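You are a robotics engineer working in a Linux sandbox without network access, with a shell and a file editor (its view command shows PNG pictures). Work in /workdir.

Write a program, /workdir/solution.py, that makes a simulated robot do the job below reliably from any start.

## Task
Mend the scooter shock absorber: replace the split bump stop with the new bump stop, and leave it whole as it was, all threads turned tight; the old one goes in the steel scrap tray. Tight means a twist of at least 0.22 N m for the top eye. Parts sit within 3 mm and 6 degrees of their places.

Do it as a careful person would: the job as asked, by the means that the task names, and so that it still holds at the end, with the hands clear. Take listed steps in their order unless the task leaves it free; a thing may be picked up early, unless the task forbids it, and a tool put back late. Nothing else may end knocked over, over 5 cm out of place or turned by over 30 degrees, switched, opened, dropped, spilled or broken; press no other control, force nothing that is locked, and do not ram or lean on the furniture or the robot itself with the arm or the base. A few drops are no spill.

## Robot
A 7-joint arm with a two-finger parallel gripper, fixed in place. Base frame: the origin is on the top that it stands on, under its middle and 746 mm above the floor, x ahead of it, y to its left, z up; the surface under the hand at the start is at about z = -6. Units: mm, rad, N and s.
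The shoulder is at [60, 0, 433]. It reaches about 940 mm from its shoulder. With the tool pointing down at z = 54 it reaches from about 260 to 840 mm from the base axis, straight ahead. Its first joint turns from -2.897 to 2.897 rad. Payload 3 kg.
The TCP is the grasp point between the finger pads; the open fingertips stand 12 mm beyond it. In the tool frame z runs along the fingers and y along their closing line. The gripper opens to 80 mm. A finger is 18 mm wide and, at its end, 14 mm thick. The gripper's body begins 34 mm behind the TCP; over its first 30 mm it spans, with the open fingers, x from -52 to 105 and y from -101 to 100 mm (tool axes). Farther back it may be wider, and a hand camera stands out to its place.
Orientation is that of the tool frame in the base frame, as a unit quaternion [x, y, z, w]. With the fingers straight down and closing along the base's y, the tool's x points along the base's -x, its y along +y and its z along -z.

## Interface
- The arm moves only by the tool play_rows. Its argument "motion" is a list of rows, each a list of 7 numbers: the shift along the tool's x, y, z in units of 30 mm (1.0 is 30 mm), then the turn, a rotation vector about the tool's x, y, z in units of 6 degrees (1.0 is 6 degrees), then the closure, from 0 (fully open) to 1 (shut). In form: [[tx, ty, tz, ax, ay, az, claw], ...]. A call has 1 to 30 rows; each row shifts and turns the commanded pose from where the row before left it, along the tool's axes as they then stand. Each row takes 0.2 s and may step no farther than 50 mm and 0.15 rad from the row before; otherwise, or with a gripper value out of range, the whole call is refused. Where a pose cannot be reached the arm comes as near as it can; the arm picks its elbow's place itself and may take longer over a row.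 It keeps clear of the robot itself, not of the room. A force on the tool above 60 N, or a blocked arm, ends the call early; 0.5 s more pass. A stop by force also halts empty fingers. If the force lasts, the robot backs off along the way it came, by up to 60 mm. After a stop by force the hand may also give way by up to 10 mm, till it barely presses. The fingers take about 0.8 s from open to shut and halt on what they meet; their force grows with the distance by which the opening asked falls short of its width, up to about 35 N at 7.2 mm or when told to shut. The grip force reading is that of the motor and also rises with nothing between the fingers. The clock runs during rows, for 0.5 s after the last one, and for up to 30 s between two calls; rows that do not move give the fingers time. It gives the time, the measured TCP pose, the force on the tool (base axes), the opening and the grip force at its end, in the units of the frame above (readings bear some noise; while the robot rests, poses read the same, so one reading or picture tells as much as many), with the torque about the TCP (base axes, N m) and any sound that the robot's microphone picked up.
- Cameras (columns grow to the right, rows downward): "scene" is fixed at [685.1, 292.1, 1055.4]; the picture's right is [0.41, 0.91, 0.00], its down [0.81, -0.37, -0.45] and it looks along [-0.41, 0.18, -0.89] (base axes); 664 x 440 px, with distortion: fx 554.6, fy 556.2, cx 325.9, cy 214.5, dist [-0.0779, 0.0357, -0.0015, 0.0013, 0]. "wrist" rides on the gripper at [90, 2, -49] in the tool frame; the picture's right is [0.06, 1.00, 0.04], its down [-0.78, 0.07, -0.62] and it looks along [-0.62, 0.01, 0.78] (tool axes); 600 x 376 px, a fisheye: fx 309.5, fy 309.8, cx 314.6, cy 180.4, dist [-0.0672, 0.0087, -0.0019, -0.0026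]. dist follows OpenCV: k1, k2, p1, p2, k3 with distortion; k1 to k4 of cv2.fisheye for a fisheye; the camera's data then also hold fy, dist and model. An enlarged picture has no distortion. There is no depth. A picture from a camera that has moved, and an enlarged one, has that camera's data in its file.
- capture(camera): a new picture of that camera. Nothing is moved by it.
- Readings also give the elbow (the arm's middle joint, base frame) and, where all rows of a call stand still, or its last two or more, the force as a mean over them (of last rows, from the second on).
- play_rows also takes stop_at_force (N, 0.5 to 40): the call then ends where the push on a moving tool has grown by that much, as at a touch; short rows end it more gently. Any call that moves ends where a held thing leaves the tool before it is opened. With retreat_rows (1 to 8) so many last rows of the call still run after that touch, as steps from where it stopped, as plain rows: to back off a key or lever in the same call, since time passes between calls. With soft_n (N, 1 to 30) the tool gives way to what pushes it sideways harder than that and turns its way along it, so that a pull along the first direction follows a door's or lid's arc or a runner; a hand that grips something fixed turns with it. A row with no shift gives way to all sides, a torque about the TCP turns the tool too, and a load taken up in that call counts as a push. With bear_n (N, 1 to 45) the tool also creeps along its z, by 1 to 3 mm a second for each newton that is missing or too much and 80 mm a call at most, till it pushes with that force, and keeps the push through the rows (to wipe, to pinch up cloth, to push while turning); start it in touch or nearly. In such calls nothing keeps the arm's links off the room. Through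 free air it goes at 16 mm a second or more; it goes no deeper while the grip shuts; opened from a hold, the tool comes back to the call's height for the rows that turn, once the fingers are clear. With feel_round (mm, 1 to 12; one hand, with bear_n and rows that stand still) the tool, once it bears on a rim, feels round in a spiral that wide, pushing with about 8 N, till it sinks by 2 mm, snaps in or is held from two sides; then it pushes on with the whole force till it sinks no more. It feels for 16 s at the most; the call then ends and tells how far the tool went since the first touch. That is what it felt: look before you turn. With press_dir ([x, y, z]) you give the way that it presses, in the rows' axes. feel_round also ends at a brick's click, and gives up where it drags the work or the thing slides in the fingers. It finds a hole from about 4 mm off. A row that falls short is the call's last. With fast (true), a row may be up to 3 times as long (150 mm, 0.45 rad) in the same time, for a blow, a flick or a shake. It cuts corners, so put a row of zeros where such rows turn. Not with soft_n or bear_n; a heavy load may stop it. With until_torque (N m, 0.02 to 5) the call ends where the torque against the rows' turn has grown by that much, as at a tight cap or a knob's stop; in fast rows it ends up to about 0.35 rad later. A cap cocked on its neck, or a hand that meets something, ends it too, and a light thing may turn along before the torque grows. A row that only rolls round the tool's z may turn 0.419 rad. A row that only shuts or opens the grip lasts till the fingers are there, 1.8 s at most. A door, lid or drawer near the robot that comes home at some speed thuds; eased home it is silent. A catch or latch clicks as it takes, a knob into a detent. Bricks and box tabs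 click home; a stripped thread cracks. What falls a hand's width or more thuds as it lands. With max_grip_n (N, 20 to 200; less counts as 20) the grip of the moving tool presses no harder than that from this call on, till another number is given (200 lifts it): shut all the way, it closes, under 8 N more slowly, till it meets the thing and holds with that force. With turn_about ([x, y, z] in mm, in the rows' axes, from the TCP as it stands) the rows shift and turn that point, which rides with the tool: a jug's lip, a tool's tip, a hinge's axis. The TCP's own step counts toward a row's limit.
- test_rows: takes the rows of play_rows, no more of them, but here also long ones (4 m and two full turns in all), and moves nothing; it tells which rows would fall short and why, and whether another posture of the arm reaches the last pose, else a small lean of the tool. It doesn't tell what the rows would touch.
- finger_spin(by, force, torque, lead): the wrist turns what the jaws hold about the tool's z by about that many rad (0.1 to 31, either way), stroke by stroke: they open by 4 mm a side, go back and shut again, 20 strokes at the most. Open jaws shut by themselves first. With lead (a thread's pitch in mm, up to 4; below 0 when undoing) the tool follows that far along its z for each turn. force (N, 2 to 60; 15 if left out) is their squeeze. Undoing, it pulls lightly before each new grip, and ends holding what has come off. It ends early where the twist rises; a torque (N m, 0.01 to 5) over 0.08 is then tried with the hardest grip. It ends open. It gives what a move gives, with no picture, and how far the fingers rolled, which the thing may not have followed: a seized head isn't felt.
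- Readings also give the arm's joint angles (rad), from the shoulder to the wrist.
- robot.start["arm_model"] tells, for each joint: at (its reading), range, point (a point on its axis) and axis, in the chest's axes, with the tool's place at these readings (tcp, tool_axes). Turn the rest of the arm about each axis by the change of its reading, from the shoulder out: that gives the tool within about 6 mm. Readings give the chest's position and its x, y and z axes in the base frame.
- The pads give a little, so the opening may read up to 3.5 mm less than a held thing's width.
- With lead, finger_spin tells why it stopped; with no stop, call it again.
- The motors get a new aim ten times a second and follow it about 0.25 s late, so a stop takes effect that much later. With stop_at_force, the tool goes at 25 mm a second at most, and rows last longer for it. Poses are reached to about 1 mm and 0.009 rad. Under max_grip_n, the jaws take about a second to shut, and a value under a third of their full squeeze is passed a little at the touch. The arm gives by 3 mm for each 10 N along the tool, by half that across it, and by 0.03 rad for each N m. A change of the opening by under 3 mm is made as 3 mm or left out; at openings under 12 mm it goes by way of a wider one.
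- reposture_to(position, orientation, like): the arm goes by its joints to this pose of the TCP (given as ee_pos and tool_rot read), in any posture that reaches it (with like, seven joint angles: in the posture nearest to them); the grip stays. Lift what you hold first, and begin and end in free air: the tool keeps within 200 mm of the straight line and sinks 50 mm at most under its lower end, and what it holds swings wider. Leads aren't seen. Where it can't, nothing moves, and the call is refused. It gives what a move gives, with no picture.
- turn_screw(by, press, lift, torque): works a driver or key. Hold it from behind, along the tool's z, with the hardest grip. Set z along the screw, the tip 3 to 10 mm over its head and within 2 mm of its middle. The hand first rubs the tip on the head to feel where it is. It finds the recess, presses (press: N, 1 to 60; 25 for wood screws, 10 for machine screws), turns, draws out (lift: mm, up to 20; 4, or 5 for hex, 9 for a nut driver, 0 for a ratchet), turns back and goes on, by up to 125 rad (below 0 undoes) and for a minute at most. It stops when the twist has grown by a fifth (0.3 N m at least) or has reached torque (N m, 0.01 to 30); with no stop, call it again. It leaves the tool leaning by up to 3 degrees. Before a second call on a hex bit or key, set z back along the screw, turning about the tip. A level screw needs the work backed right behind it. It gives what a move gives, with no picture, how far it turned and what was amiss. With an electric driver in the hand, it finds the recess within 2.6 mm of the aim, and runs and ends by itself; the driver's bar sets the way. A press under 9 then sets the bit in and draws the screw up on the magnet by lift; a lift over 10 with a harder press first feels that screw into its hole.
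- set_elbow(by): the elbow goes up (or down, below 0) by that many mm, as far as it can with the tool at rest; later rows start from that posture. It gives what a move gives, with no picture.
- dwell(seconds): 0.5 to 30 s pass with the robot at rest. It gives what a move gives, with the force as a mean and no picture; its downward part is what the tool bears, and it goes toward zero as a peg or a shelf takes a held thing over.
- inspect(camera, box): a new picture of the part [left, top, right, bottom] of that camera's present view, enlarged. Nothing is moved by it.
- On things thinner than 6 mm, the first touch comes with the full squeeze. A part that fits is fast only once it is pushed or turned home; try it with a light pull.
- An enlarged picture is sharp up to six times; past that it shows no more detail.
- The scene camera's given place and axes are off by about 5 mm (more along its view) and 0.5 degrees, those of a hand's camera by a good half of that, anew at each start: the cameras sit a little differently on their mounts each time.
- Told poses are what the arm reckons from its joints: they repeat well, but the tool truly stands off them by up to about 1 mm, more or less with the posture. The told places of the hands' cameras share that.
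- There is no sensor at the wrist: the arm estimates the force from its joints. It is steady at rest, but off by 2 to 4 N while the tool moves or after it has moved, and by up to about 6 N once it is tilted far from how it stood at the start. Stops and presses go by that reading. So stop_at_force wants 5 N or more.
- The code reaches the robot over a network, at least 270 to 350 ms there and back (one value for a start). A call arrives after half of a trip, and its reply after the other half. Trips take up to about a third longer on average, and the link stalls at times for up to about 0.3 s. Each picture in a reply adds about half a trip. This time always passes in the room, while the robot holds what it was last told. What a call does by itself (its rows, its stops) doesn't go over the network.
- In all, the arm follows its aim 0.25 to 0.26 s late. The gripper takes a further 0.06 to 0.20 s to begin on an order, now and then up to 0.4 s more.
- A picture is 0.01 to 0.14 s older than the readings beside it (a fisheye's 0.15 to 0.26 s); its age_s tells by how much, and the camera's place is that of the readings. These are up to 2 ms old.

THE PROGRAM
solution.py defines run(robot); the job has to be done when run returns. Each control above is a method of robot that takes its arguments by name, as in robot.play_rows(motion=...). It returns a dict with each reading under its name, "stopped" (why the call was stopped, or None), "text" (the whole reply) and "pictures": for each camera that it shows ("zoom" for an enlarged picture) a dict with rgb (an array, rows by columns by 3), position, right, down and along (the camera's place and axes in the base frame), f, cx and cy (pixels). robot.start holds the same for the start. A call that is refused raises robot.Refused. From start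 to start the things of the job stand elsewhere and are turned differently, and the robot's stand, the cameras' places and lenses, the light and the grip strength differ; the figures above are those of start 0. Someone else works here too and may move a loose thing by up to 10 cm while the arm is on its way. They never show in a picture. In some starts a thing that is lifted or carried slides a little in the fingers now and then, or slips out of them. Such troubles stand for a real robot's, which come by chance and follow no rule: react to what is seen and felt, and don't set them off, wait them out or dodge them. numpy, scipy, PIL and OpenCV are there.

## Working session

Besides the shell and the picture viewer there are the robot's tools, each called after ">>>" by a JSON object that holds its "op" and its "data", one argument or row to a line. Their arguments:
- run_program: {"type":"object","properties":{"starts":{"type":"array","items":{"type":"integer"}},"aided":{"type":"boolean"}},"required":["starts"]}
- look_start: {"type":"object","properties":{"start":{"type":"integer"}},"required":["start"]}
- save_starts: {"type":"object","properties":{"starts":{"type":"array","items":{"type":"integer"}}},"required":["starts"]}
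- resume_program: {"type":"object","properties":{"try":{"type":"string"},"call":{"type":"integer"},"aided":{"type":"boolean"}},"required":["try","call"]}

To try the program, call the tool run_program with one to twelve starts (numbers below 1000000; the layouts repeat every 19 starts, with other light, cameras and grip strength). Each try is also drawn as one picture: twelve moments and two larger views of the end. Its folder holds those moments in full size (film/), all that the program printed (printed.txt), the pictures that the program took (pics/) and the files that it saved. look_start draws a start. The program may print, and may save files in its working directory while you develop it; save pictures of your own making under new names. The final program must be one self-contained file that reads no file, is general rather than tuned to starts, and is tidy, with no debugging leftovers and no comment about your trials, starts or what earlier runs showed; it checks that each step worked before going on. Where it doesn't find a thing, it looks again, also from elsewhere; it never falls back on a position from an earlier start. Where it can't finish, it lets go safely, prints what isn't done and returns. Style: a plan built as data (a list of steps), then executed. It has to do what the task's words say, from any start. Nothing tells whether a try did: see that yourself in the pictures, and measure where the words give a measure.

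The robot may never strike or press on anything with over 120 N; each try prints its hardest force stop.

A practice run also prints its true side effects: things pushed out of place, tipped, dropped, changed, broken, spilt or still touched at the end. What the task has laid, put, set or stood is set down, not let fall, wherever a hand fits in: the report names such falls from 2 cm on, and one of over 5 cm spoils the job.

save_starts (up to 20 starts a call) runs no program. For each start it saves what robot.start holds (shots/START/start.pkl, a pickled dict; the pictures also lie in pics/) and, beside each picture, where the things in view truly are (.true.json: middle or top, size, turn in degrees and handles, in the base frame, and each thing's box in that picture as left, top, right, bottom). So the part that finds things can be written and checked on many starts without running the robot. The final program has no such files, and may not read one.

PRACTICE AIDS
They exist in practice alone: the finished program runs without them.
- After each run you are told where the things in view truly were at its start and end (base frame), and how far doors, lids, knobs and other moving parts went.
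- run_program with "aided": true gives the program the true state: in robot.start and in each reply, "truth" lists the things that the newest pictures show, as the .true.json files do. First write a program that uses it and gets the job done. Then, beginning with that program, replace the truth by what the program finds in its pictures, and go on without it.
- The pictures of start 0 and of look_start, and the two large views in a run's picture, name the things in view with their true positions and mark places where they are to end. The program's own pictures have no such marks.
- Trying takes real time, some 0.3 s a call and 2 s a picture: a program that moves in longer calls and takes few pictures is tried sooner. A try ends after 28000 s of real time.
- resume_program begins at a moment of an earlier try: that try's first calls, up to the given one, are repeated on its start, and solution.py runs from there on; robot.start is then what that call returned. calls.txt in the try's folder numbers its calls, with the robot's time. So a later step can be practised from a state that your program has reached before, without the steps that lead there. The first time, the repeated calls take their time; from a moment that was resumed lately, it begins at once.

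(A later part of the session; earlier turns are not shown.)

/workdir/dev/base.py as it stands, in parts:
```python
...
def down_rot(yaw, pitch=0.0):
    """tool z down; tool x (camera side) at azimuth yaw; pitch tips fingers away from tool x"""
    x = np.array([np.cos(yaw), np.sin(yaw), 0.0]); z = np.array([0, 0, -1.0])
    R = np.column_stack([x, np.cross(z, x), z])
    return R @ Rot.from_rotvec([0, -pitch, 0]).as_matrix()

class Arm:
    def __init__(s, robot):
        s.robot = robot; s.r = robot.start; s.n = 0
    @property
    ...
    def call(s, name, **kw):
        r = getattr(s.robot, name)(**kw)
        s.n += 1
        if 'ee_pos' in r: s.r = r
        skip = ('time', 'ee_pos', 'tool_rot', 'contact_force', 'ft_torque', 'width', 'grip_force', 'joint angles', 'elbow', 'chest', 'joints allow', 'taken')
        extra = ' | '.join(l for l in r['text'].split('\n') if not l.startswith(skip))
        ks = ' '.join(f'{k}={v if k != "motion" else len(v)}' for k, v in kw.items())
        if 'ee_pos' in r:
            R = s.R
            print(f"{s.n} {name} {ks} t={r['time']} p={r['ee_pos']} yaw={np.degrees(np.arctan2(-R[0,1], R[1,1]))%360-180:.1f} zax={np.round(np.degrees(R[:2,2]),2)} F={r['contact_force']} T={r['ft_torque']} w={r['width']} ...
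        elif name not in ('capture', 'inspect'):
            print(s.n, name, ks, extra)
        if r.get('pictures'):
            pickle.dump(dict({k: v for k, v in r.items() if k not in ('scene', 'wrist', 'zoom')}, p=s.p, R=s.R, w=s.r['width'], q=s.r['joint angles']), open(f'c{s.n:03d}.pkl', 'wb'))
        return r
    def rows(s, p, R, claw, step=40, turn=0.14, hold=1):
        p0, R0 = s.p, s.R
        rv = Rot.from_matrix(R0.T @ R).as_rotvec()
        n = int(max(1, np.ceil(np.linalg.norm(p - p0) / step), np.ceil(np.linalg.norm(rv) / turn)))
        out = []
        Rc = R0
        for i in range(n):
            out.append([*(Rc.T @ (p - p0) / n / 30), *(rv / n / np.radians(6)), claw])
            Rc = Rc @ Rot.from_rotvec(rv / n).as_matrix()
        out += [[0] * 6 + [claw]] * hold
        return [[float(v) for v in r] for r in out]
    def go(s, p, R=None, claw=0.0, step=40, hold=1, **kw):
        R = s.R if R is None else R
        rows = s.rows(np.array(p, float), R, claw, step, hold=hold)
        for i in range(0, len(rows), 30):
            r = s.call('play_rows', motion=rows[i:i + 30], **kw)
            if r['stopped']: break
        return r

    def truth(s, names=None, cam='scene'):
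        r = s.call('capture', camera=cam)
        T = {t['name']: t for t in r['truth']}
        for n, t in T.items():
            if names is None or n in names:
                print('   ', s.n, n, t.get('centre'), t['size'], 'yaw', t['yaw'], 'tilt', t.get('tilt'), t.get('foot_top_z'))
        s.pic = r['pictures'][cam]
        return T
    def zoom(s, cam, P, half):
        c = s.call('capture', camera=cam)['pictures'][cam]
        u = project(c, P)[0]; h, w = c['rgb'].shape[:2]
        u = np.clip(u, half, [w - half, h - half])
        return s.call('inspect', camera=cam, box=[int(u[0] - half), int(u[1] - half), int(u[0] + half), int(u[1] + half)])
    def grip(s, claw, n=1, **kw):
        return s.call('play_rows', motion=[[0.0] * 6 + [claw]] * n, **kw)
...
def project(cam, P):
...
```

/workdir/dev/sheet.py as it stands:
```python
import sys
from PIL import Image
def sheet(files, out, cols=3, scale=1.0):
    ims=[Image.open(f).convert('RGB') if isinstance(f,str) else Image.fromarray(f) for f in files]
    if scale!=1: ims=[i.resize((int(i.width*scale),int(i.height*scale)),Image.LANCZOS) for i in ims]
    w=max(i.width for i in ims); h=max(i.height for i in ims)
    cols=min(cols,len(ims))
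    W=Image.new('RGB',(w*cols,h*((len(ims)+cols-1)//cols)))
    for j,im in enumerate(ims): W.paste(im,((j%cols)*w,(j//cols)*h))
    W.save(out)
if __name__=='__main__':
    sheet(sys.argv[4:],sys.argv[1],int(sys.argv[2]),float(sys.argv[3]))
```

```bash
cd /workdir && grep "top eye" runs/004_start0/printed.txt | cut -c1-170; P=runs/004_start0/pics; python3 dev/sheet.py dev/a.png 2 1 $P/*zoom.png
```

```text
    7 top eye [219.0, 372.0, 183.0] [31.0, 25.0, 48.0] yaw 49.0 tilt 0 [159.0, 207.0]
    15 top eye [219.0, 372.0, 184.0] [31.0, 25.0, 48.0] yaw -130.0 tilt 0 [160.0, 208.0]
    23 top eye [219.0, 372.0, 185.0] [31.0, 25.0, 48.0] yaw 49.0 tilt 0 [161.0, 209.0]
    31 top eye [219.0, 372.0, 185.0] [31.0, 25.0, 48.0] yaw -130.0 tilt 0 [161.0, 209.0]
    39 top eye [219.0, 372.0, 186.0] [31.0, 25.0, 48.0] yaw 50.0 tilt 0 [162.0, 210.0]
    47 top eye [219.0, 372.0, 187.0] [31.0, 25.0, 48.0] yaw -131.0 tilt 0 [163.0, 211.0]
    55 top eye [219.0, 372.0, 190.0] [31.0, 25.0, 48.0] yaw 50.0 tilt 0 [166.0, 214.0]
    57 top eye [219.0, 372.0, 220.0] [31.0, 25.0, 48.0] yaw 50.0 tilt 0 [196.0, 244.0]
```

View /workdir/dev/a.png

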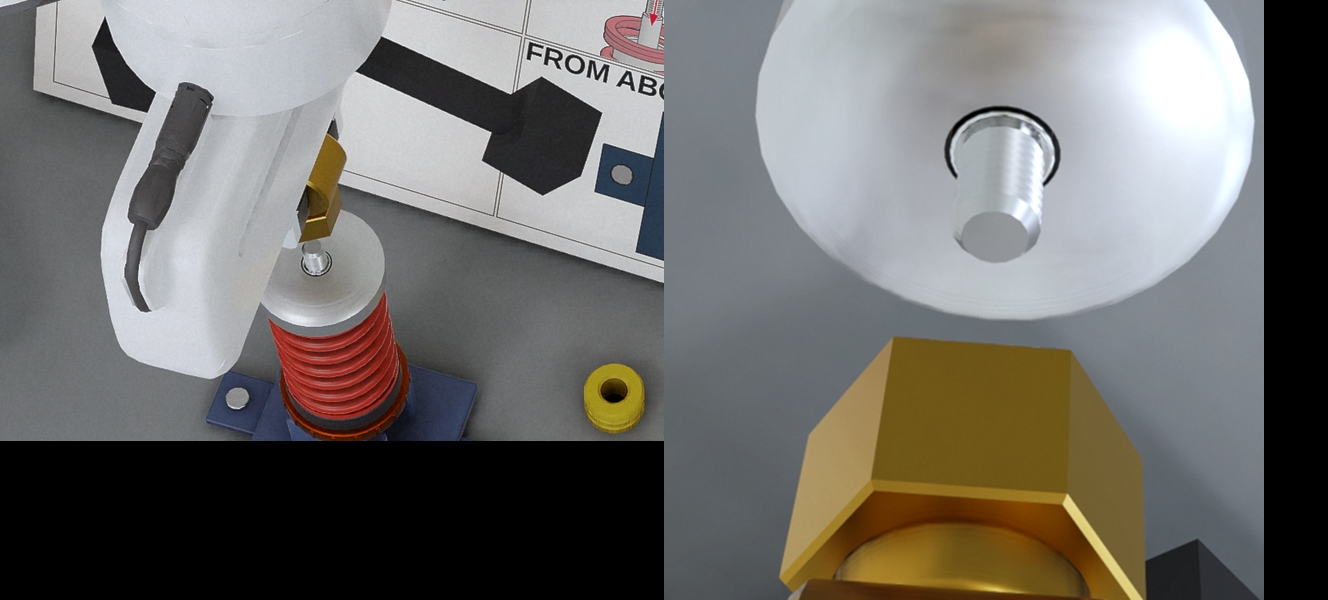

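```bash
cd /workdir && python3 - <<'EOF'
s=open('dev/base.py').read()
s=s.replace("s.robot = robot; s.r = robot.start; s.n = 0","s.robot = robot; s.r = robot.start; s.n = 0; s.cp = s.p; s.cR = s.R")
s=s.replace("        if 'ee_pos' in r: s.r = r\n","""        if 'ee_pos' in r: s.r = r
        if name == 'play_rows':
            for row in kw['motion']:
                s.cp = s.cp + s.cR @ np.array(row[:3]) * 30
                s.cR = s.cR @ Rot.from_rotvec(np.array(row[3:6]) * np.radians(6)).as_matrix()
            if r['stopped'] or 'bear_n' in kw or 'soft_n' in kw:
                s.cp, s.cR = s.p, s.R
""")
s=s.replace("p0, R0 = s.p, s.R","p0, R0 = s.cp, s.cR").replace("R = s.R if R is None else R","R = s.cR if R is None else R")
s=s.replace("p={r['ee_pos']} yaw","p={r['ee_pos']} e={np.round(s.p-s.cp,1)} yaw").replace("'joints allow', 'taken')","'joints allow', 'taken', 'mean force')")
open('dev/base.py','w').write(s)
EOF
cat dev/base.py > solution.py; cat >> solution.py <<'EOF'

def run(robot):
    a = Arm(robot)
    ax = np.array([219., 372])
    R = down_rot(np.radians(20))
    def park(xy, z, ztop, claw):
        a.go([*a.cp[:2], ztop], claw=1, step=15)
        a.go([*xy, ztop], R, claw=1)
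        a.go([*xy, z + 6], claw=1)
        a.go([*xy, z - 6], claw=1, step=1.5, stop_at_force=5)
        a.grip(claw)
        a.go([*xy, 280], R, claw=claw)
    def take(z, claw=0):
        a.go([*ax, 280], R, claw=claw)
        a.go([*ax, z + 50], R, claw=claw)
        a.zoom('wrist', [*ax, z + 5], 75)
        a.go([*ax, z], R, claw=claw, step=15)
        a.grip(1, max_grip_n=20)
        a.grip(1, 3)
    park([400, 200], 26.5, 280, 0.4)
    take(154)
    park([480, 260], 3, 230, 0)
    take(135)
    park([470, 380], 63, 280, 0)
    take(145 - 4)
    park([400, 470], 69, 280, 0)
    a.go([*ax, 280], R)
    a.go([*ax, 190], R)
    a.zoom('wrist', [*ax, 135], 75)
    a.truth(None, 'wrist')
    d = np.array([np.cos(-0.5), np.sin(-0.5)])
    a.go([*(ax + d * 70), 230], down_rot(-0.5, 0.3))
    a.go([*(ax + d * 70), 160], down_rot(-0.5, 0.3))
    a.zoom('wrist', [*ax, 125], 100)
    a.go([*(ax + d * 70), 330], down_rot(-0.5, 0.0))
    a.zoom('scene', [*ax, 100], 45)
    a.truth(None, 'scene')
EOF
```

```text
(no output)
```

>>> {"op": "resume_program", "data": {
  "try": "runs/004_start0",
  "call": 96,
  "aided": true
}}

```text
start 0: the program ran to its end; ended at 253 s after 58 calls; force stops 1, the hardest at 60 N; side effects: none; picture: runs/005_start0/film.png
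truly, at the start (base frame, mm): spring seat middle [219.0, 372.0, 61.0], turned 49.0 degrees; new bump stop middle [250.0, 476.0, 3.0], turned 123.0 degrees; dust sleeve middle [219.0, 372.0, 101.0], turned 49.0 degrees; coil spring middle [219.0, 372.0, 106.0], turned 49.0 degrees; top plate middle [219.0, 372.0, 151.0], turned 49.0 degrees; top eye middle [219.0, 372.0, 181.0], turned 49.0 degrees; scrap top [381.0, 664.0, -3.0], turned 31.0 degrees
truly, at the end (base frame, mm): spring seat middle [219.0, 372.0, 61.0], turned 49.0 degrees; new bump stop middle [250.0, 476.0, 3.0], turned 123.0 degrees; steel stop ring middle [218.0, 372.0, 126.0], turned 48.0 degrees; dust sleeve middle [399.0, 469.0, 29.0], turned 49.0 degrees; coil spring middle [470.0, 380.0, 33.0], turned 49.0 degrees; top plate middle [479.0, 260.0, 0.0], turned 49.0 degrees; top eye middle [400.0, 200.0, 18.0], turned 20.0 degrees; split bump stop middle [218.0, 372.0, 112.0], turned 48.0 degrees; scrap top [381.0, 664.0, -3.0], turned 31.0 degrees; leaflet middle [80.0, 530.0, 132.0], turned 47.0 degrees
1] T=[-0.13, -0.02, 0.34] w=79.9 g=0.0 j7=-1.943 stops so far: 1, the hardest at 60 N
    50 spring seat [219.0, 372.0, 61.0] [47.0, 44.0, 10.0] yaw 49.0 tilt 0 [56.0, 66.0]
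    50 new bump stop [250.0, 476.0, 3.0] [25.0, 24.0, 19.0] yaw 123.0 tilt 0 [-6.0, 12.0]
    50 steel stop ring [218.0, 372.0, 126.0] [25.0, 24.0, 10.0] yaw 48.0 tilt 0 [121.0, 132.0]
    50 dust sleeve [399.0, 469.0, 29.0] [33.0, 33.0, 71.0] yaw 49.0 tilt 0 [-6.0, 64.0]
    50 coil spring [470.0, 380.0, 33.0] [46.0, 46.0, 79.0] yaw 49.0 tilt 0 [-6.0, 72.0]
    50 top plate [479.0, 260.0, 0.0] [50.0, 47.0, 12.0] yaw 49.0 tilt 0 [-6.0, 6.0]
    50 top eye [400.0, 200.0, 18.0] [31.0, 25.0, 48.0] yaw 20.0 tilt 0 [-6.0, 42.0]
    50 split bump stop [218.0, 372.0, 112.0] [25.0, 24.0, 19.0] yaw 48.0 tilt 0 [103.0, 121.0]
    50 scrap None [121.0, 87.0] yaw 31.0 tilt None None
    50 leaflet [80.0, 530.0, 132.0] [439.0, 201.0, 277.0] yaw 47.0 tilt 0 [-6.0, 271.0]
    50 steel scrap tray [381.0, 664.0, 6.0] [127.0, 92.0, 24.0] yaw 31.0 tilt 0 [-6.0, 18.0]
51 play_rows motion=8 t=246.3 p=[280.1, 338.9, 229.6] e=[-0.3  0.5 -0.4] yaw=-28.8 zax=[-14.97   8.17] F=[-0.3, 1.3, 0.7] T=[-0.22, -0.02, 0.12] w=79.9 g=0.0 j7=-2.016 stops so far: 1, the hardest at 60 N
52 play_rows motion=3 t=247.9 p=[279.4, 338.4, 159.5] e=[-1.  -0.  -0.5] yaw=-28.7 zax=[-15.01   8.05] F=[0.6, 0.6, 0.1] T=[0.05, -0.01, 0.29] w=79.9 g=0.0 j7=-1.819 stops so far: 1, the hardest at 60 N
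55 play_rows motion=6 t=251.1 p=[279.2, 338.5, 329.6] e=[-1.2  0.1 -0.4] yaw=-29.1 zax=[0.14 0.08] F=[-0.8, 0.0, 0.0] T=[-0.03, -0.23, 0.09] w=79.9 g=0.1 j7=-2.096 stops so far: 1, the hardest at 60 N
    58 spring seat [219.0, 372.0, 61.0] [47.0, 44.0, 10.0] yaw 49.0 tilt 0 [56.0, 66.0]
    58 new bump stop [250.0, 476.0, 3.0] [25.0, 24.0, 19.0] yaw 123.0 tilt 0 [-6.0, 12.0]
    58 steel stop ring [218.0, 372.0, 126.0] [25.0, 24.0, 10.0] yaw 48.0 tilt 0 [121.0, 132.0]
    58 dust sleeve [399.0, 469.0, 29.0] [33.0, 33.0, 71.0] yaw 49.0 tilt 0 [-6.0, 64.0]
    58 coil spring [470.0, 380.0, 33.0] [46.0, 46.0, 79.0] yaw 49.0 tilt 0 [-6.0, 72.0]
    58 top plate [479.0, 260.0, 0.0] [50.0, 47.0, 12.0] yaw 49.0 tilt 0 [-6.0, 6.0]
    58 top eye [400.0, 200.0, 18.0] [31.0, 25.0, 48.0] yaw 20.0 tilt 0 [-6.0, 42.0]
    58 split bump stop [218.0, 372.0, 112.0] [25.0, 24.0, 19.0] yaw 48.0 tilt 0 [103.0, 121.0]
    58 scrap None [121.0, 87.0] yaw 31.0 tilt None None
    58 leaflet [80.0, 530.0, 132.0] [439.0, 201.0, 277.0] yaw 47.0 tilt 0 [-6.0, 271.0]
```

```bash
cd /workdir && head -43 runs/005_start0/printed.txt | sed -e 's/play_rows motion=//; s/ T=\[[^]]*\]//; s/ zax=\[[^]]*\]//; s/ j7=[-0-9.]*//; s/stops so far.*//' | cut -c1-230; P=runs/005_start0/pics; python3 dev/sheet.py dev/a.png 3 1 $P/*zoom.png
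```

```text
1 5 t=150.1 p=[218.4, 371.9, 280.1] e=[-0.1  0.4  0.1] yaw=49.5 F=[-1.3, 1.1, 0.4] w=20.7 g=35.4 
2 8 t=152.5 p=[400.1, 199.8, 279.7] e=[ 0.1 -0.2 -0.3] yaw=20.0 F=[-1.8, 0.7, -0.1] w=20.7 g=34.9 
3 8 t=155.0 p=[399.5, 199.6, 31.5] e=[-0.5 -0.4 -1. ] yaw=20.0 F=[-1.1, -1.1, -1.0] w=20.7 g=35.2 
4 9 stop_at_force=5 t=156.9 p=[399.1, 200.0, 26.9] e=[0. 0. 0.] yaw=20.0 F=[-1.2, 0.3, 1.1] w=20.7 g=35.2 stopped in row 5: the force on the tool changed by as much as was asked; the commanded pose now lies on the row's line, as f
5 1 t=158.3 p=[399.0, 200.0, 26.9] e=[-0.1  0.   0. ] yaw=20.0 F=[-1.0, 0.3, 0.6] w=47.7 g=0.0 
6 8 t=160.8 p=[399.4, 199.4, 280.3] e=[-0.6 -0.6  0.3] yaw=20.0 F=[-1.0, 1.6, -0.6] w=47.7 g=0.0 
7 8 t=163.3 p=[219.4, 371.4, 280.0] e=[ 0.4 -0.6  0. ] yaw=20.0 F=[-0.7, 0.5, -0.4] w=79.7 g=0.1 
8 3 t=164.8 p=[219.8, 371.6, 204.7] e=[ 0.8 -0.4  0.7] yaw=20.0 F=[-1.5, 0.0, 0.7] w=79.7 g=0.0 
11 5 t=167.8 p=[219.5, 371.8, 154.0] e=[ 0.5 -0.2  0. ] yaw=20.0 F=[-1.0, -0.6, 0.5] w=79.7 g=0.1 
12 1 max_grip_n=20 t=170.7 p=[219.6, 371.7, 154.0] e=[ 0.6 -0.3  0. ] yaw=20.0 F=[-1.0, -0.6, 0.6] w=48.6 g=17.2 
13 3 t=172.2 p=[219.6, 371.7, 154.0] e=[ 0.6 -0.3  0. ] yaw=20.0 F=[-0.9, -0.6, 0.6] w=48.6 g=17.2 
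14 7 t=174.4 p=[219.4, 371.4, 230.3] e=[ 0.4 -0.6  0.3] yaw=20.0 F=[-1.9, 1.0, -0.4] w=48.6 g=17.2 
15 9 t=177.3 p=[480.9, 258.6, 230.2] e=[ 0.9 -1.4  0.2] yaw=19.7 F=[-1.9, 0.5, -1.2] w=48.6 g=17.3 
16 7 t=179.7 p=[480.6, 259.5, 9.9] e=[ 0.6 -0.5  0.9] yaw=19.7 F=[-1.1, -0.2, -0.2] w=48.6 g=17.2 
17 9 stop_at_force=5 t=181.7 p=[480.3, 259.6, 5.7] e=[0. 0. 0.] yaw=19.8 F=[-0.9, 0.2, 0.2] w=48.6 g=16.8 stopped in row 5: the force on the tool changed by as much as was asked; the commanded pose now lies on the row's line, as f
18 1 t=183.1 p=[480.3, 259.6, 5.7] e=[0. 0. 0.] yaw=19.8 F=[-0.9, 0.0, 0.1] w=79.6 g=0.0 
19 8 t=185.6 p=[479.6, 259.6, 280.4] e=[-0.4 -0.4  0.4] yaw=19.8 F=[-0.5, 1.1, 0.0] w=79.6 g=0.1 
20 9 t=188.3 p=[218.4, 371.2, 279.5] e=[-0.6 -0.8 -0.5] yaw=20.2 F=[-0.9, 0.8, 0.0] w=79.6 g=0.0 
21 4 t=190.1 p=[219.0, 371.5, 185.2] e=[-0.  -0.5  0.2] yaw=20.2 F=[-1.1, 0.4, 0.5] w=79.6 g=0.1 
24 5 t=193.2 p=[218.9, 371.2, 135.6] e=[0. 0. 0.] yaw=20.2 F=[-1.0, 1.5, 1.4] w=79.6 g=0.0 
25 1 max_grip_n=20 t=195.9 p=[219.0, 371.2, 135.5] e=[ 0.1  0.  -0.1] yaw=20.2 F=[-1.1, 1.3, 1.4] w=45.5 g=17.5 
26 3 t=197.3 p=[219.0, 371.2, 135.5] e=[ 0.1  0.  -0.1] yaw=20.2 F=[-1.1, 1.2, 1.6] w=45.5 g=17.5 
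27 11 t=200.5 p=[218.9, 371.2, 280.0] e=[0. 0. 0.] yaw=20.2 F=[-0.6, 1.4, -1.3] w=45.5 g=17.7 
28 8 t=203.1 p=[470.2, 379.6, 279.5] e=[ 0.2 -0.4 -0.5] yaw=20.2 F=[-0.2, -0.7, -2.7] w=45.5 g=17.5 
29 7 t=205.4 p=[470.0, 379.6, 67.8] e=[-0.  -0.4 -1.2] yaw=20.2 F=[-0.1, 0.0, -1.6] w=45.5 g=17.9 
30 10 stop_at_force=5 t=207.7 p=[470.5, 380.0, 62.6] e=[0. 0. 0.] yaw=20.2 F=[-1.5, 0.9, 1.3] w=45.5 g=17.7 
31 1 t=209.2 p=[470.5, 380.1, 62.6] e=[0.  0.1 0. ] yaw=20.2 F=[-1.5, 0.7, 1.3] w=79.6 g=0.1 
32 7 t=211.5 p=[468.7, 379.5, 280.2] e=[-1.3 -0.5  0.2] yaw=19.8 F=[-0.3, 1.0, 0.0] w=79.6 g=0.2 
33 8 t=213.9 p=[217.8, 372.4, 279.9] e=[-1.2  0.4 -0.1] yaw=19.8 F=[-0.8, -0.3, -0.5] w=79.6 g=0.0 
34 4 t=215.9 p=[218.3, 372.4, 191.0] e=[-0.7  0.4 -0. ] yaw=19.7 F=[-0.6, 0.4, 0.7] w=79.6 g=0.0 
37 5 t=218.9 p=[218.5, 371.9, 140.9] e=[-0.5 -0.1 -0.1] yaw=19.7 F=[-0.7, -0.2, -1.2] w=79.6 g=0.1 
38 1 max_grip_n=20 t=222.2 p=[218.6, 371.9, 140.9] e=[-0.4 -0.1 -0.1] yaw=19.7 F=[-0.8, -0.1, -1.2] w=32.6 g=17.1 
39 3 t=223.6 p=[218.6, 371.9, 140.9] e=[-0.4 -0.1 -0.1] yaw=19.7 F=[-0.8, -0.1, -1.2] w=32.6 g=16.4 
40 11 t=226.7 p=[218.0, 373.3, 280.2] e=[-1.   1.3  0.2] yaw=19.9 F=[-0.5, 0.4, 0.5] w=32.6 g=17.2 
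41 7 t=229.0 p=[400.1, 469.1, 279.5] e=[ 0.1 -0.9 -0.5] yaw=19.9 F=[-0.7, 0.5, 0.5] w=32.6 g=17.0 
42 7 t=231.2 p=[399.6, 469.4, 74.6] e=[-0.4 -0.6 -0.4] yaw=19.9 F=[-0.6, 0.8, 0.7] w=32.6 g=17.6 
43 10 stop_at_force=5 t=233.8 p=[400.1, 469.9, 68.5] e=[0. 0. 0.] yaw=19.9 F=[-1.3, 0.8, -0.3] w=32.6 g=16.9 
44 1 t=235.6 p=[399.9, 469.9, 68.4] e=[-0.2  0.  -0.1] yaw=19.9 F=[-0.6, 0.4, 0.1] w=79.9 g=0.0 
45 7 t=237.8 p=[398.8, 469.7, 279.8] e=[-1.2 -0.3 -0.2] yaw=19.9 F=[-0.6, 0.0, 0.4] w=79.9 g=0.0 
46 7 t=240.1 p=[218.5, 372.7, 280.3] e=[-0.5  0.7  0.3] yaw=19.9 F=[-0.7, 0.7, -0.2] w=79.9 g=0.0 
47 4 t=242.1 p=[217.9, 372.1, 189.6] e=[-1.1  0.1 -0.4] yaw=19.8 F=[0.5, 1.4, 0.1] w=79.9 g=0.0 
    50 spring seat [219.0, 372.0, 61.0] [47.0, 44.0, 10.0] yaw 49.0 tilt 0 [56.0, 66.0]
    50 new bump stop [250.0, 476.0, 3.0] [25.0, 24.0, 19.0] yaw 123.0 tilt 0 [-6.0, 12.0]
```

View /workdir/dev/a.png

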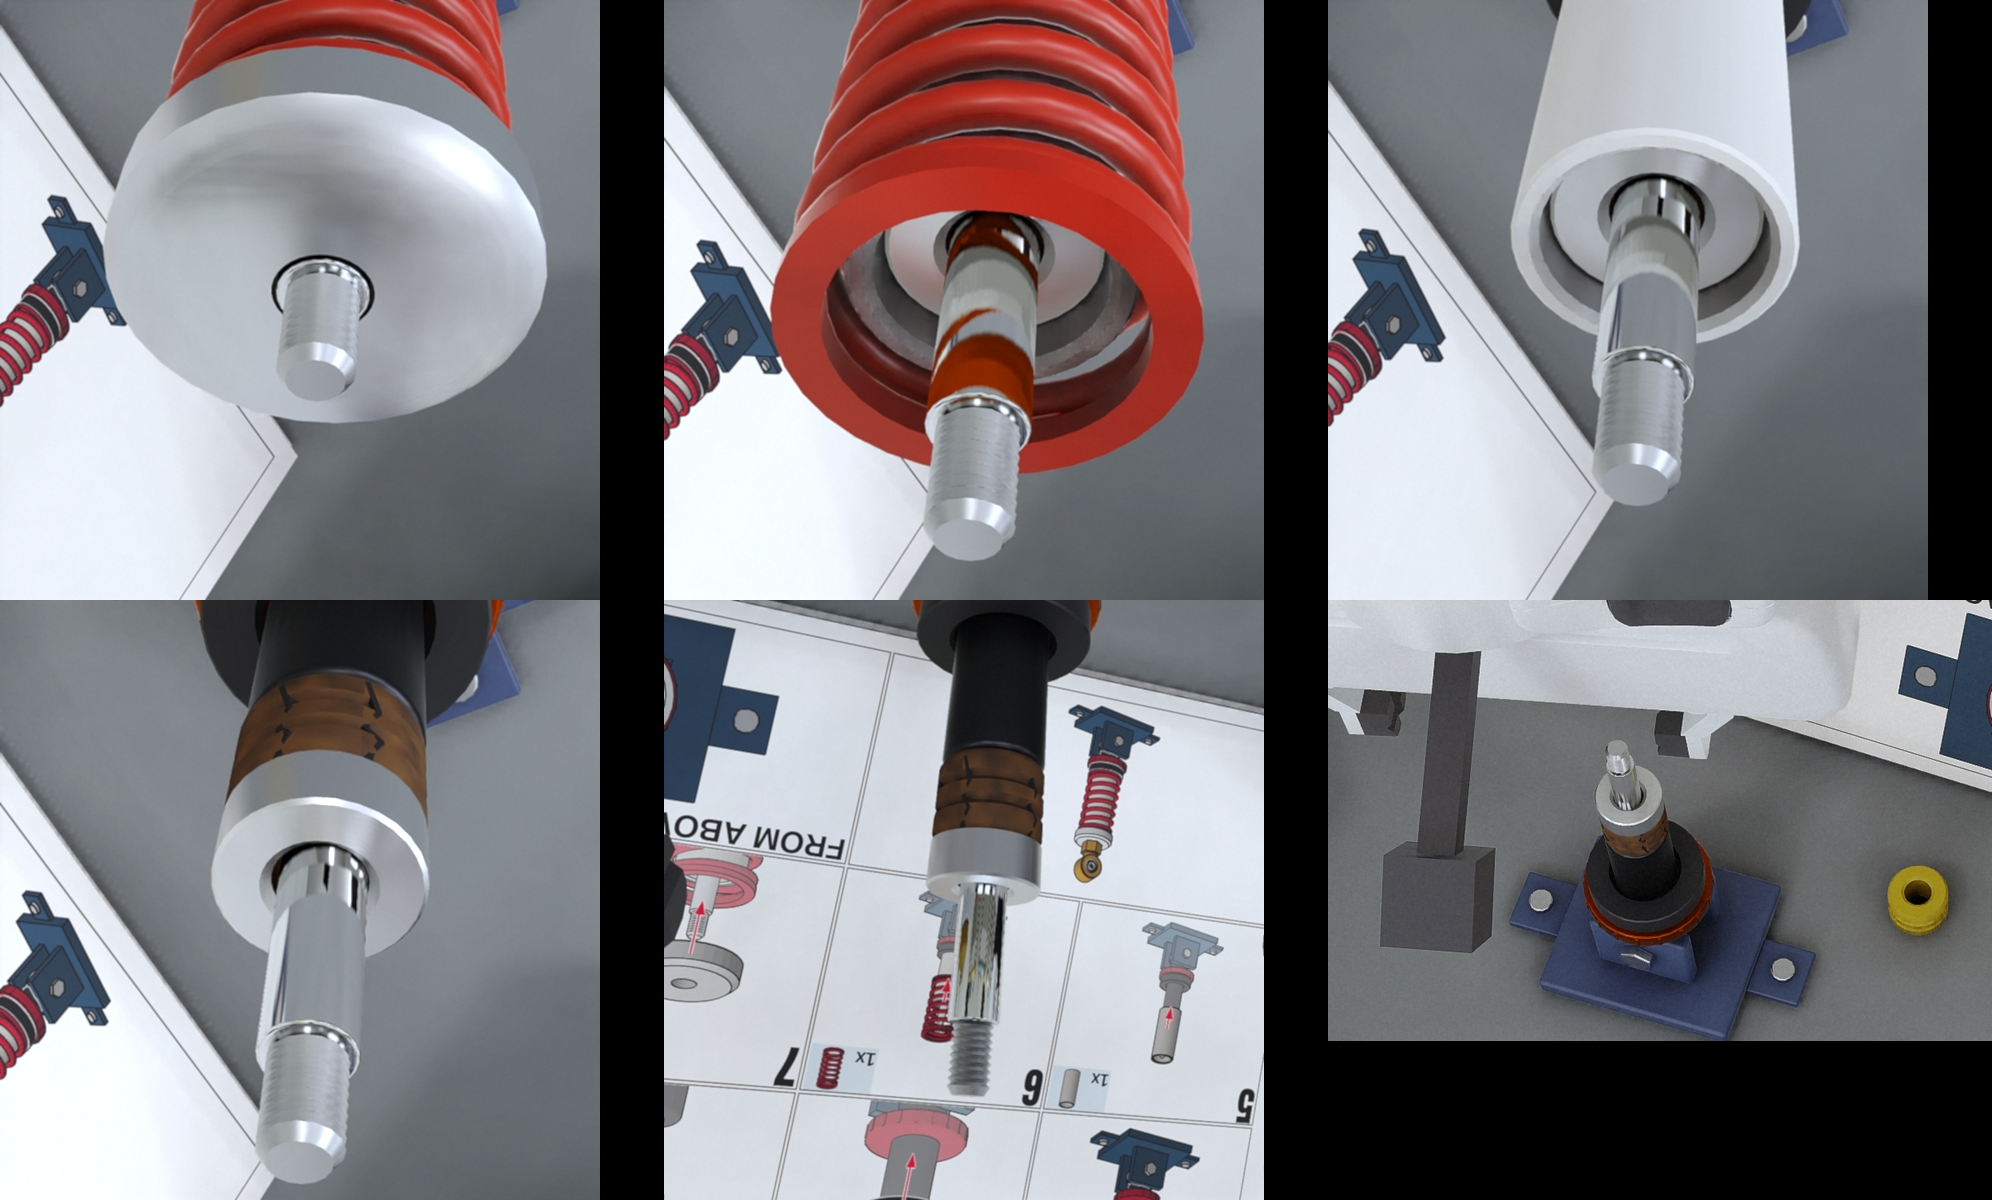

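```bash
cd /workdir && grep -E "^(4|24|30) " runs/005_start0/printed.txt | sed 's/.*j7=//'
cat dev/base.py > solution.py; cat >> solution.py <<'EOF'

def run(robot):
    a = Arm(robot)
    sc = robot.start['pictures']['scene']
    P = np.array([480., 250, 200])
    v = P - sc['position']; v /= np.linalg.norm(v)
    az = np.arctan2(v[1], v[0])
    a.go([480, 250, 400], down_rot(az + np.pi / 2))
    y = v; z = np.array([0, 0, -1.]); z -= (z @ y) * y; z /= np.linalg.norm(z)
    R = np.column_stack([np.cross(y, z), y, z])
    a.go(P, R)
    a.zoom('scene', P - z * 50, 70)
    a.zoom('scene', P - z * 120, 130)
    R2 = R @ Rot.from_rotvec([0, 0, np.pi / 2]).as_matrix()
    a.go(P, R2)
    a.zoom('scene', P - z * 50, 70)
    a.zoom('scene', P - z * 120, 130)
    print(robot.test_rows(motion=[[0, 0, 1, 0, 0, 0, 0], [30, 0, 0, 0, 0, 0, 0]]))
    print(robot.test_rows(motion=[[0, 0, 1, 0, 0, 0, 0], [1, 0, 0, 0, 0, 0, 0]]))
    print({k: v for k, v in a.r.items() if k not in ('truth', 'text')})
EOF
```

```text
-2.531 stopped in row 5: the force on the tool changed by as much as was asked; the commanded pose now lies on the row's line, as far along as the tool got
-1.686 stops so far: 1, the hardest at 60 N | stopped in row 5: the force on the tool passed its limit at 60 N (the readings are from after the stop); the commanded pose is now the measured one
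-2.169 stops so far: 1, the hardest at 60 N | stopped in row 7: the force on the tool changed by as much as was asked; the commanded pose now lies on the row's line, as far along as the tool got
```

>>> {"op": "run_program", "data": {
  "starts": [8],
  "aided": true
}}

```text
start 8: the program ran to its end; ended at 16 s after 13 calls; force stops 0; side effects: none; picture: runs/006_start8/film.png
truly, at the start (base frame, mm): spring seat middle [262.0, 387.0, 58.0], turned 50.0 degrees; new bump stop middle [426.0, 481.0, 6.0], turned -125.0 degrees; dust sleeve middle [262.0, 387.0, 94.0], turned 50.0 degrees; coil spring middle [262.0, 387.0, 98.0], turned 50.0 degrees; top plate middle [262.0, 387.0, 138.0], turned 50.0 degrees; top eye middle [262.0, 387.0, 165.0], turned 50.0 degrees; scrap top [493.0, 593.0, 1.0], turned -64.0 degrees; leaflet middle [146.0, 604.0, 127.0], turned 59.0 degrees; steel scrap tray middle [493.0, 593.0, 9.0], turned -64.0 degrees
truly, at the end (base frame, mm): spring seat middle [262.0, 387.0, 58.0], turned 50.0 degrees; new bump stop middle [426.0, 481.0, 6.0], turned -125.0 degrees; dust sleeve middle [262.0, 387.0, 94.0], turned 50.0 degrees; coil spring middle [262.0, 387.0, 98.0], turned 50.0 degrees; top plate middle [262.0, 387.0, 138.0], turned 50.0 degrees; top eye middle [262.0, 387.0, 165.0], turned 50.0 degrees; scrap top [493.0, 593.0, 1.0], turned -64.0 degrees; steel scrap tray middle [493.0, 593.0, 9.0], turned -64.0 degrees
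': -125.0, 'tilt': 0, 'foot_top_z': [-2.0, 14.0]}, {'name': 'dust sleeve', 'centre': [262.0, 387.0, 94.0], 'size': [30.0, 30.0, 63.0], 'yaw': 50.0, 'tilt': 0, 'foot_top_z': [62.0, 125.0]}, {'name': 'coil spring', 'centre': [262.0, 387.0, 98.0], 'size': [41.0, 41.0, 70.0], 'yaw': 50.0, 'tilt': 0, 'foot_top_z': [62.0, 133.0]}, {'name': 'top plate', 'centre': [262.0, 387.0, 138.0], 'size': [44.0, 42.0, 11.0], 'yaw': 50.0, 'tilt': 0, 'foot_top_z': [133.0, 143.0]}, {'name': 'top eye', 'centre': [262.0, 387.0, 165.0], 'size': [28.0, 22.0, 43.0], 'yaw': 50.0, 'tilt': 0, 'foot_top_z': [143.0, 186.0]}, {'name': 'scrap', 'top': [493.0, 593.0, 1.0], 'size': [118.0, 90.0], 'yaw': -64.0}, {'name': 'steel scrap tray', 'centre': [493.0, 593.0, 9.0], 'size': [124.0, 96.0, 24.0], 'yaw': -64.0, 'tilt': 0, 'foot_top_z': [-2.0, 21.0]}], 'pictures': {}}
{'stopped': None, 'text': 'every row is in reach', 'every row is in reach': '', 'truth': [{'name': 'spring seat', 'centre': [262.0, 387.0, 58.0], 'size': [42.0, 40.0, 9.0], 'yaw': 50.0, 'tilt': 0, 'foot_top_z': [53.0, 62.0]}, {'name': 'new bump stop', 'centre': [426.0, 481.0, 6.0], 'size': [23.0, 21.0, 17.0], 'yaw': -125.0, 'tilt': 0, 'foot_top_z': [-2.0, 14.0]}, {'name': 'dust sleeve', 'centre': [262.0, 387.0, 94.0], 'size': [30.0, 30.0, 63.0], 'yaw': 50.0, 'tilt': 0, 'foot_top_z': [62.0, 125.0]}, {'name': 'coil spring', 'centre': [262.0, 387.0, 98.0], 'size': [41.0, 41.0, 70.0], 'yaw': 50.0, 'tilt': 0, 'foot_top_z': [62.0, 133.0]}, {'name': 'top plate', 'centre': [262.0, 387.0, 138.0], 'size': [44.0, 42.0, 11.0], 'yaw': 50.0, 'tilt': 0, 'foot_top_z': [133.0, 143.0]}, {'name': 'top eye', 'centre': [262.0, 387.0, 165.0], 'size': [28.0, 22.0, 43.0], 'yaw': 50.0, 'tilt': 0, 'foot_top_z': [143.0, 186.0]}, {'name': 'scrap', 'top': [493.0, 593.0,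 1.0], 'size': [118.0, 90.0], 'yaw': -64.0}, {'name': 'steel scrap tray', 'centre': [493.0, 593.0, 9.0], 'size': [124.0, 96.0, 24.0], 'yaw': -64.0, 'tilt': 0, 'foot_top_z': [-2.0, 21.0]}], 'pictures': {}}
{'stopped': None, 'time': 12.9, 'ee_pos': [479.8, 249.9, 199.3], 'tool_rot': [-0.322, 0.911, 0.086, 0.241], 'contact_force': [-0.3, 0.0, 0.7], 'ft_torque': [-0.1, 0.07, -0.02], 'width': 80.0, 'grip_force': 0.0, 'joint angles': [0.88, 0.321, -0.204, 2.349, 2.243, 0.068, -2.204], 'elbow': [185.0, 124.9, 706.9], "joints allow a turn about the tool's z of": [5.061, -2.443], 'chest position': [-0.1, -0.1, 433.0], 'chest axes': [[1.0, 0.0, 0.0], [0.0, 1.0, 0.0], [0.0, 0.0, 1.0]], 'pictures': {}}
```

>>> {"op": "save_starts", "data": {
  "starts": [19,20,21,22,23,24,25,26,27,28,29,30,31,32,33,34,35,36,37,38]
}}

```text
shots/19: start.pkl, pics/000_scene.true.json, pics/000_wrist.true.json
shots/20: start.pkl, pics/000_scene.true.json, pics/000_wrist.true.json
shots/21: start.pkl, pics/000_scene.true.json, pics/000_wrist.true.json
shots/22: start.pkl, pics/000_scene.true.json, pics/000_wrist.true.json
shots/23: start.pkl, pics/000_scene.true.json, pics/000_wrist.true.json
shots/24: start.pkl, pics/000_scene.true.json, pics/000_wrist.true.json
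shots/25: start.pkl, pics/000_scene.true.json, pics/000_wrist.true.json
shots/26: start.pkl, pics/000_scene.true.json, pics/000_wrist.true.json
shots/27: start.pkl, pics/000_scene.true.json, pics/000_wrist.true.json
shots/28: start.pkl, pics/000_scene.true.json, pics/000_wrist.true.json
shots/29: start.pkl, pics/000_scene.true.json, pics/000_wrist.true.json
shots/30: start.pkl, pics/000_scene.true.json, pics/000_wrist.true.json
shots/31: start.pkl, pics/000_scene.true.json, pics/000_wrist.true.json
shots/32: start.pkl, pics/000_scene.true.json, pics/000_wrist.true.json
shots/33: start.pkl, pics/000_scene.true.json, pics/000_wrist.true.json
shots/34: start.pkl, pics/000_scene.true.json, pics/000_wrist.true.json
shots/35: start.pkl, pics/000_scene.true.json, pics/000_wrist.true.json
shots/36: start.pkl, pics/000_scene.true.json, pics/000_wrist.true.json
shots/37: start.pkl, pics/000_scene.true.json, pics/000_wrist.true.json
shots/38: start.pkl, pics/000_scene.true.json, pics/000_wrist.true.json
```

```bash
cd /workdir && grep -o "^{'stopped': None, 'text': [^{]*" runs/006_start8/printed.txt | cut -c1-700; python3 - <<'EOF'
import pickle, json, numpy as np, glob, cv2, sys
sys.path.insert(0,'dev')
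from base import *
from sheet import sheet
for i in (0,19,38,1,20,2,21,13,32):
    d=pickle.load(open(f'shots/{i}/start.pkl','rb'))
    T={}
    for c in ('wrist','scene'):
        for t in json.load(open(f'shots/{i}/pics/000_{c}.true.json'))['things']: T[t['name']]=t
    s=''
    for n in ('top eye','new bump stop','scrap'):
        t=T[n]; s+=f" {[int(x) for x in t.get('centre',t.get('top'))]} {[int(x) for x in t['size']]} y{t['yaw']:.0f} t{t.get('tilt')}"
    print(i,d['ee_pos'],d['scene']['position'],s)
for i in range(0,39,3):
    d=pickle.load(open(f'shots/{i}/start.pkl','rb')); R=Rot.from_quat(d['tool_rot']).as_matrix(); w=d['wrist']
    print(i,np.round(R.T@(w['position']-d['ee_pos']),1),np.round(R.T@w['along'],2),np.round(R.T@w['right'],2),w['f'],w['cx'],w['cy'],w.get('model'),w['rgb'].shape,d['scene']['f'],d['scene'].get('model'))
ims=[]
for f in sorted(glob.glob('runs/006_start8/c*.pkl')):
    r=pickle.load(open(f,'rb'))
    if 'zoom' in r['pictures']:
        c=r['pictures']['zoom']; im=c['rgb'].copy()
        ax=0 if len(ims)<2 else 1
        for a in range(-120,121,20):
            for z in range(-280,21,20):
                v=np.zeros(3); v[ax]=a; v[2]=z
                u=project(c,r['p']+r['R']@v)[0]
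                cv2.circle(im,(int(round(u[0])),int(round(u[1]))),2 if (a%100==0 and z%100==0) else 1,(255,0,0) if a>=0 else (0,0,255),-1)
        ims.append(im)
sheet(ims,'dev/a.png',2,1.3)
EOF
```

```text
{'stopped': None, 'text': 'would fall short: row 2 (row 2: joint 5 at its end (1 is at the shoulder); short by 608.0 mm and 0.0 rad; another posture of the arm reaches the last pose)', 'would fall short': 'row 2 (row 2: joint 5 at its end (1 is at the shoulder); short by 608.0 mm and 0.0 rad; another posture of the arm reaches the last pose)', 'truth': [
{'stopped': None, 'text': 'every row is in reach', 'every row is in reach': '', 'truth': [Traceback (most recent call last):
  File "<stdin>", line 13, in <module>
KeyError: 'scene'
```

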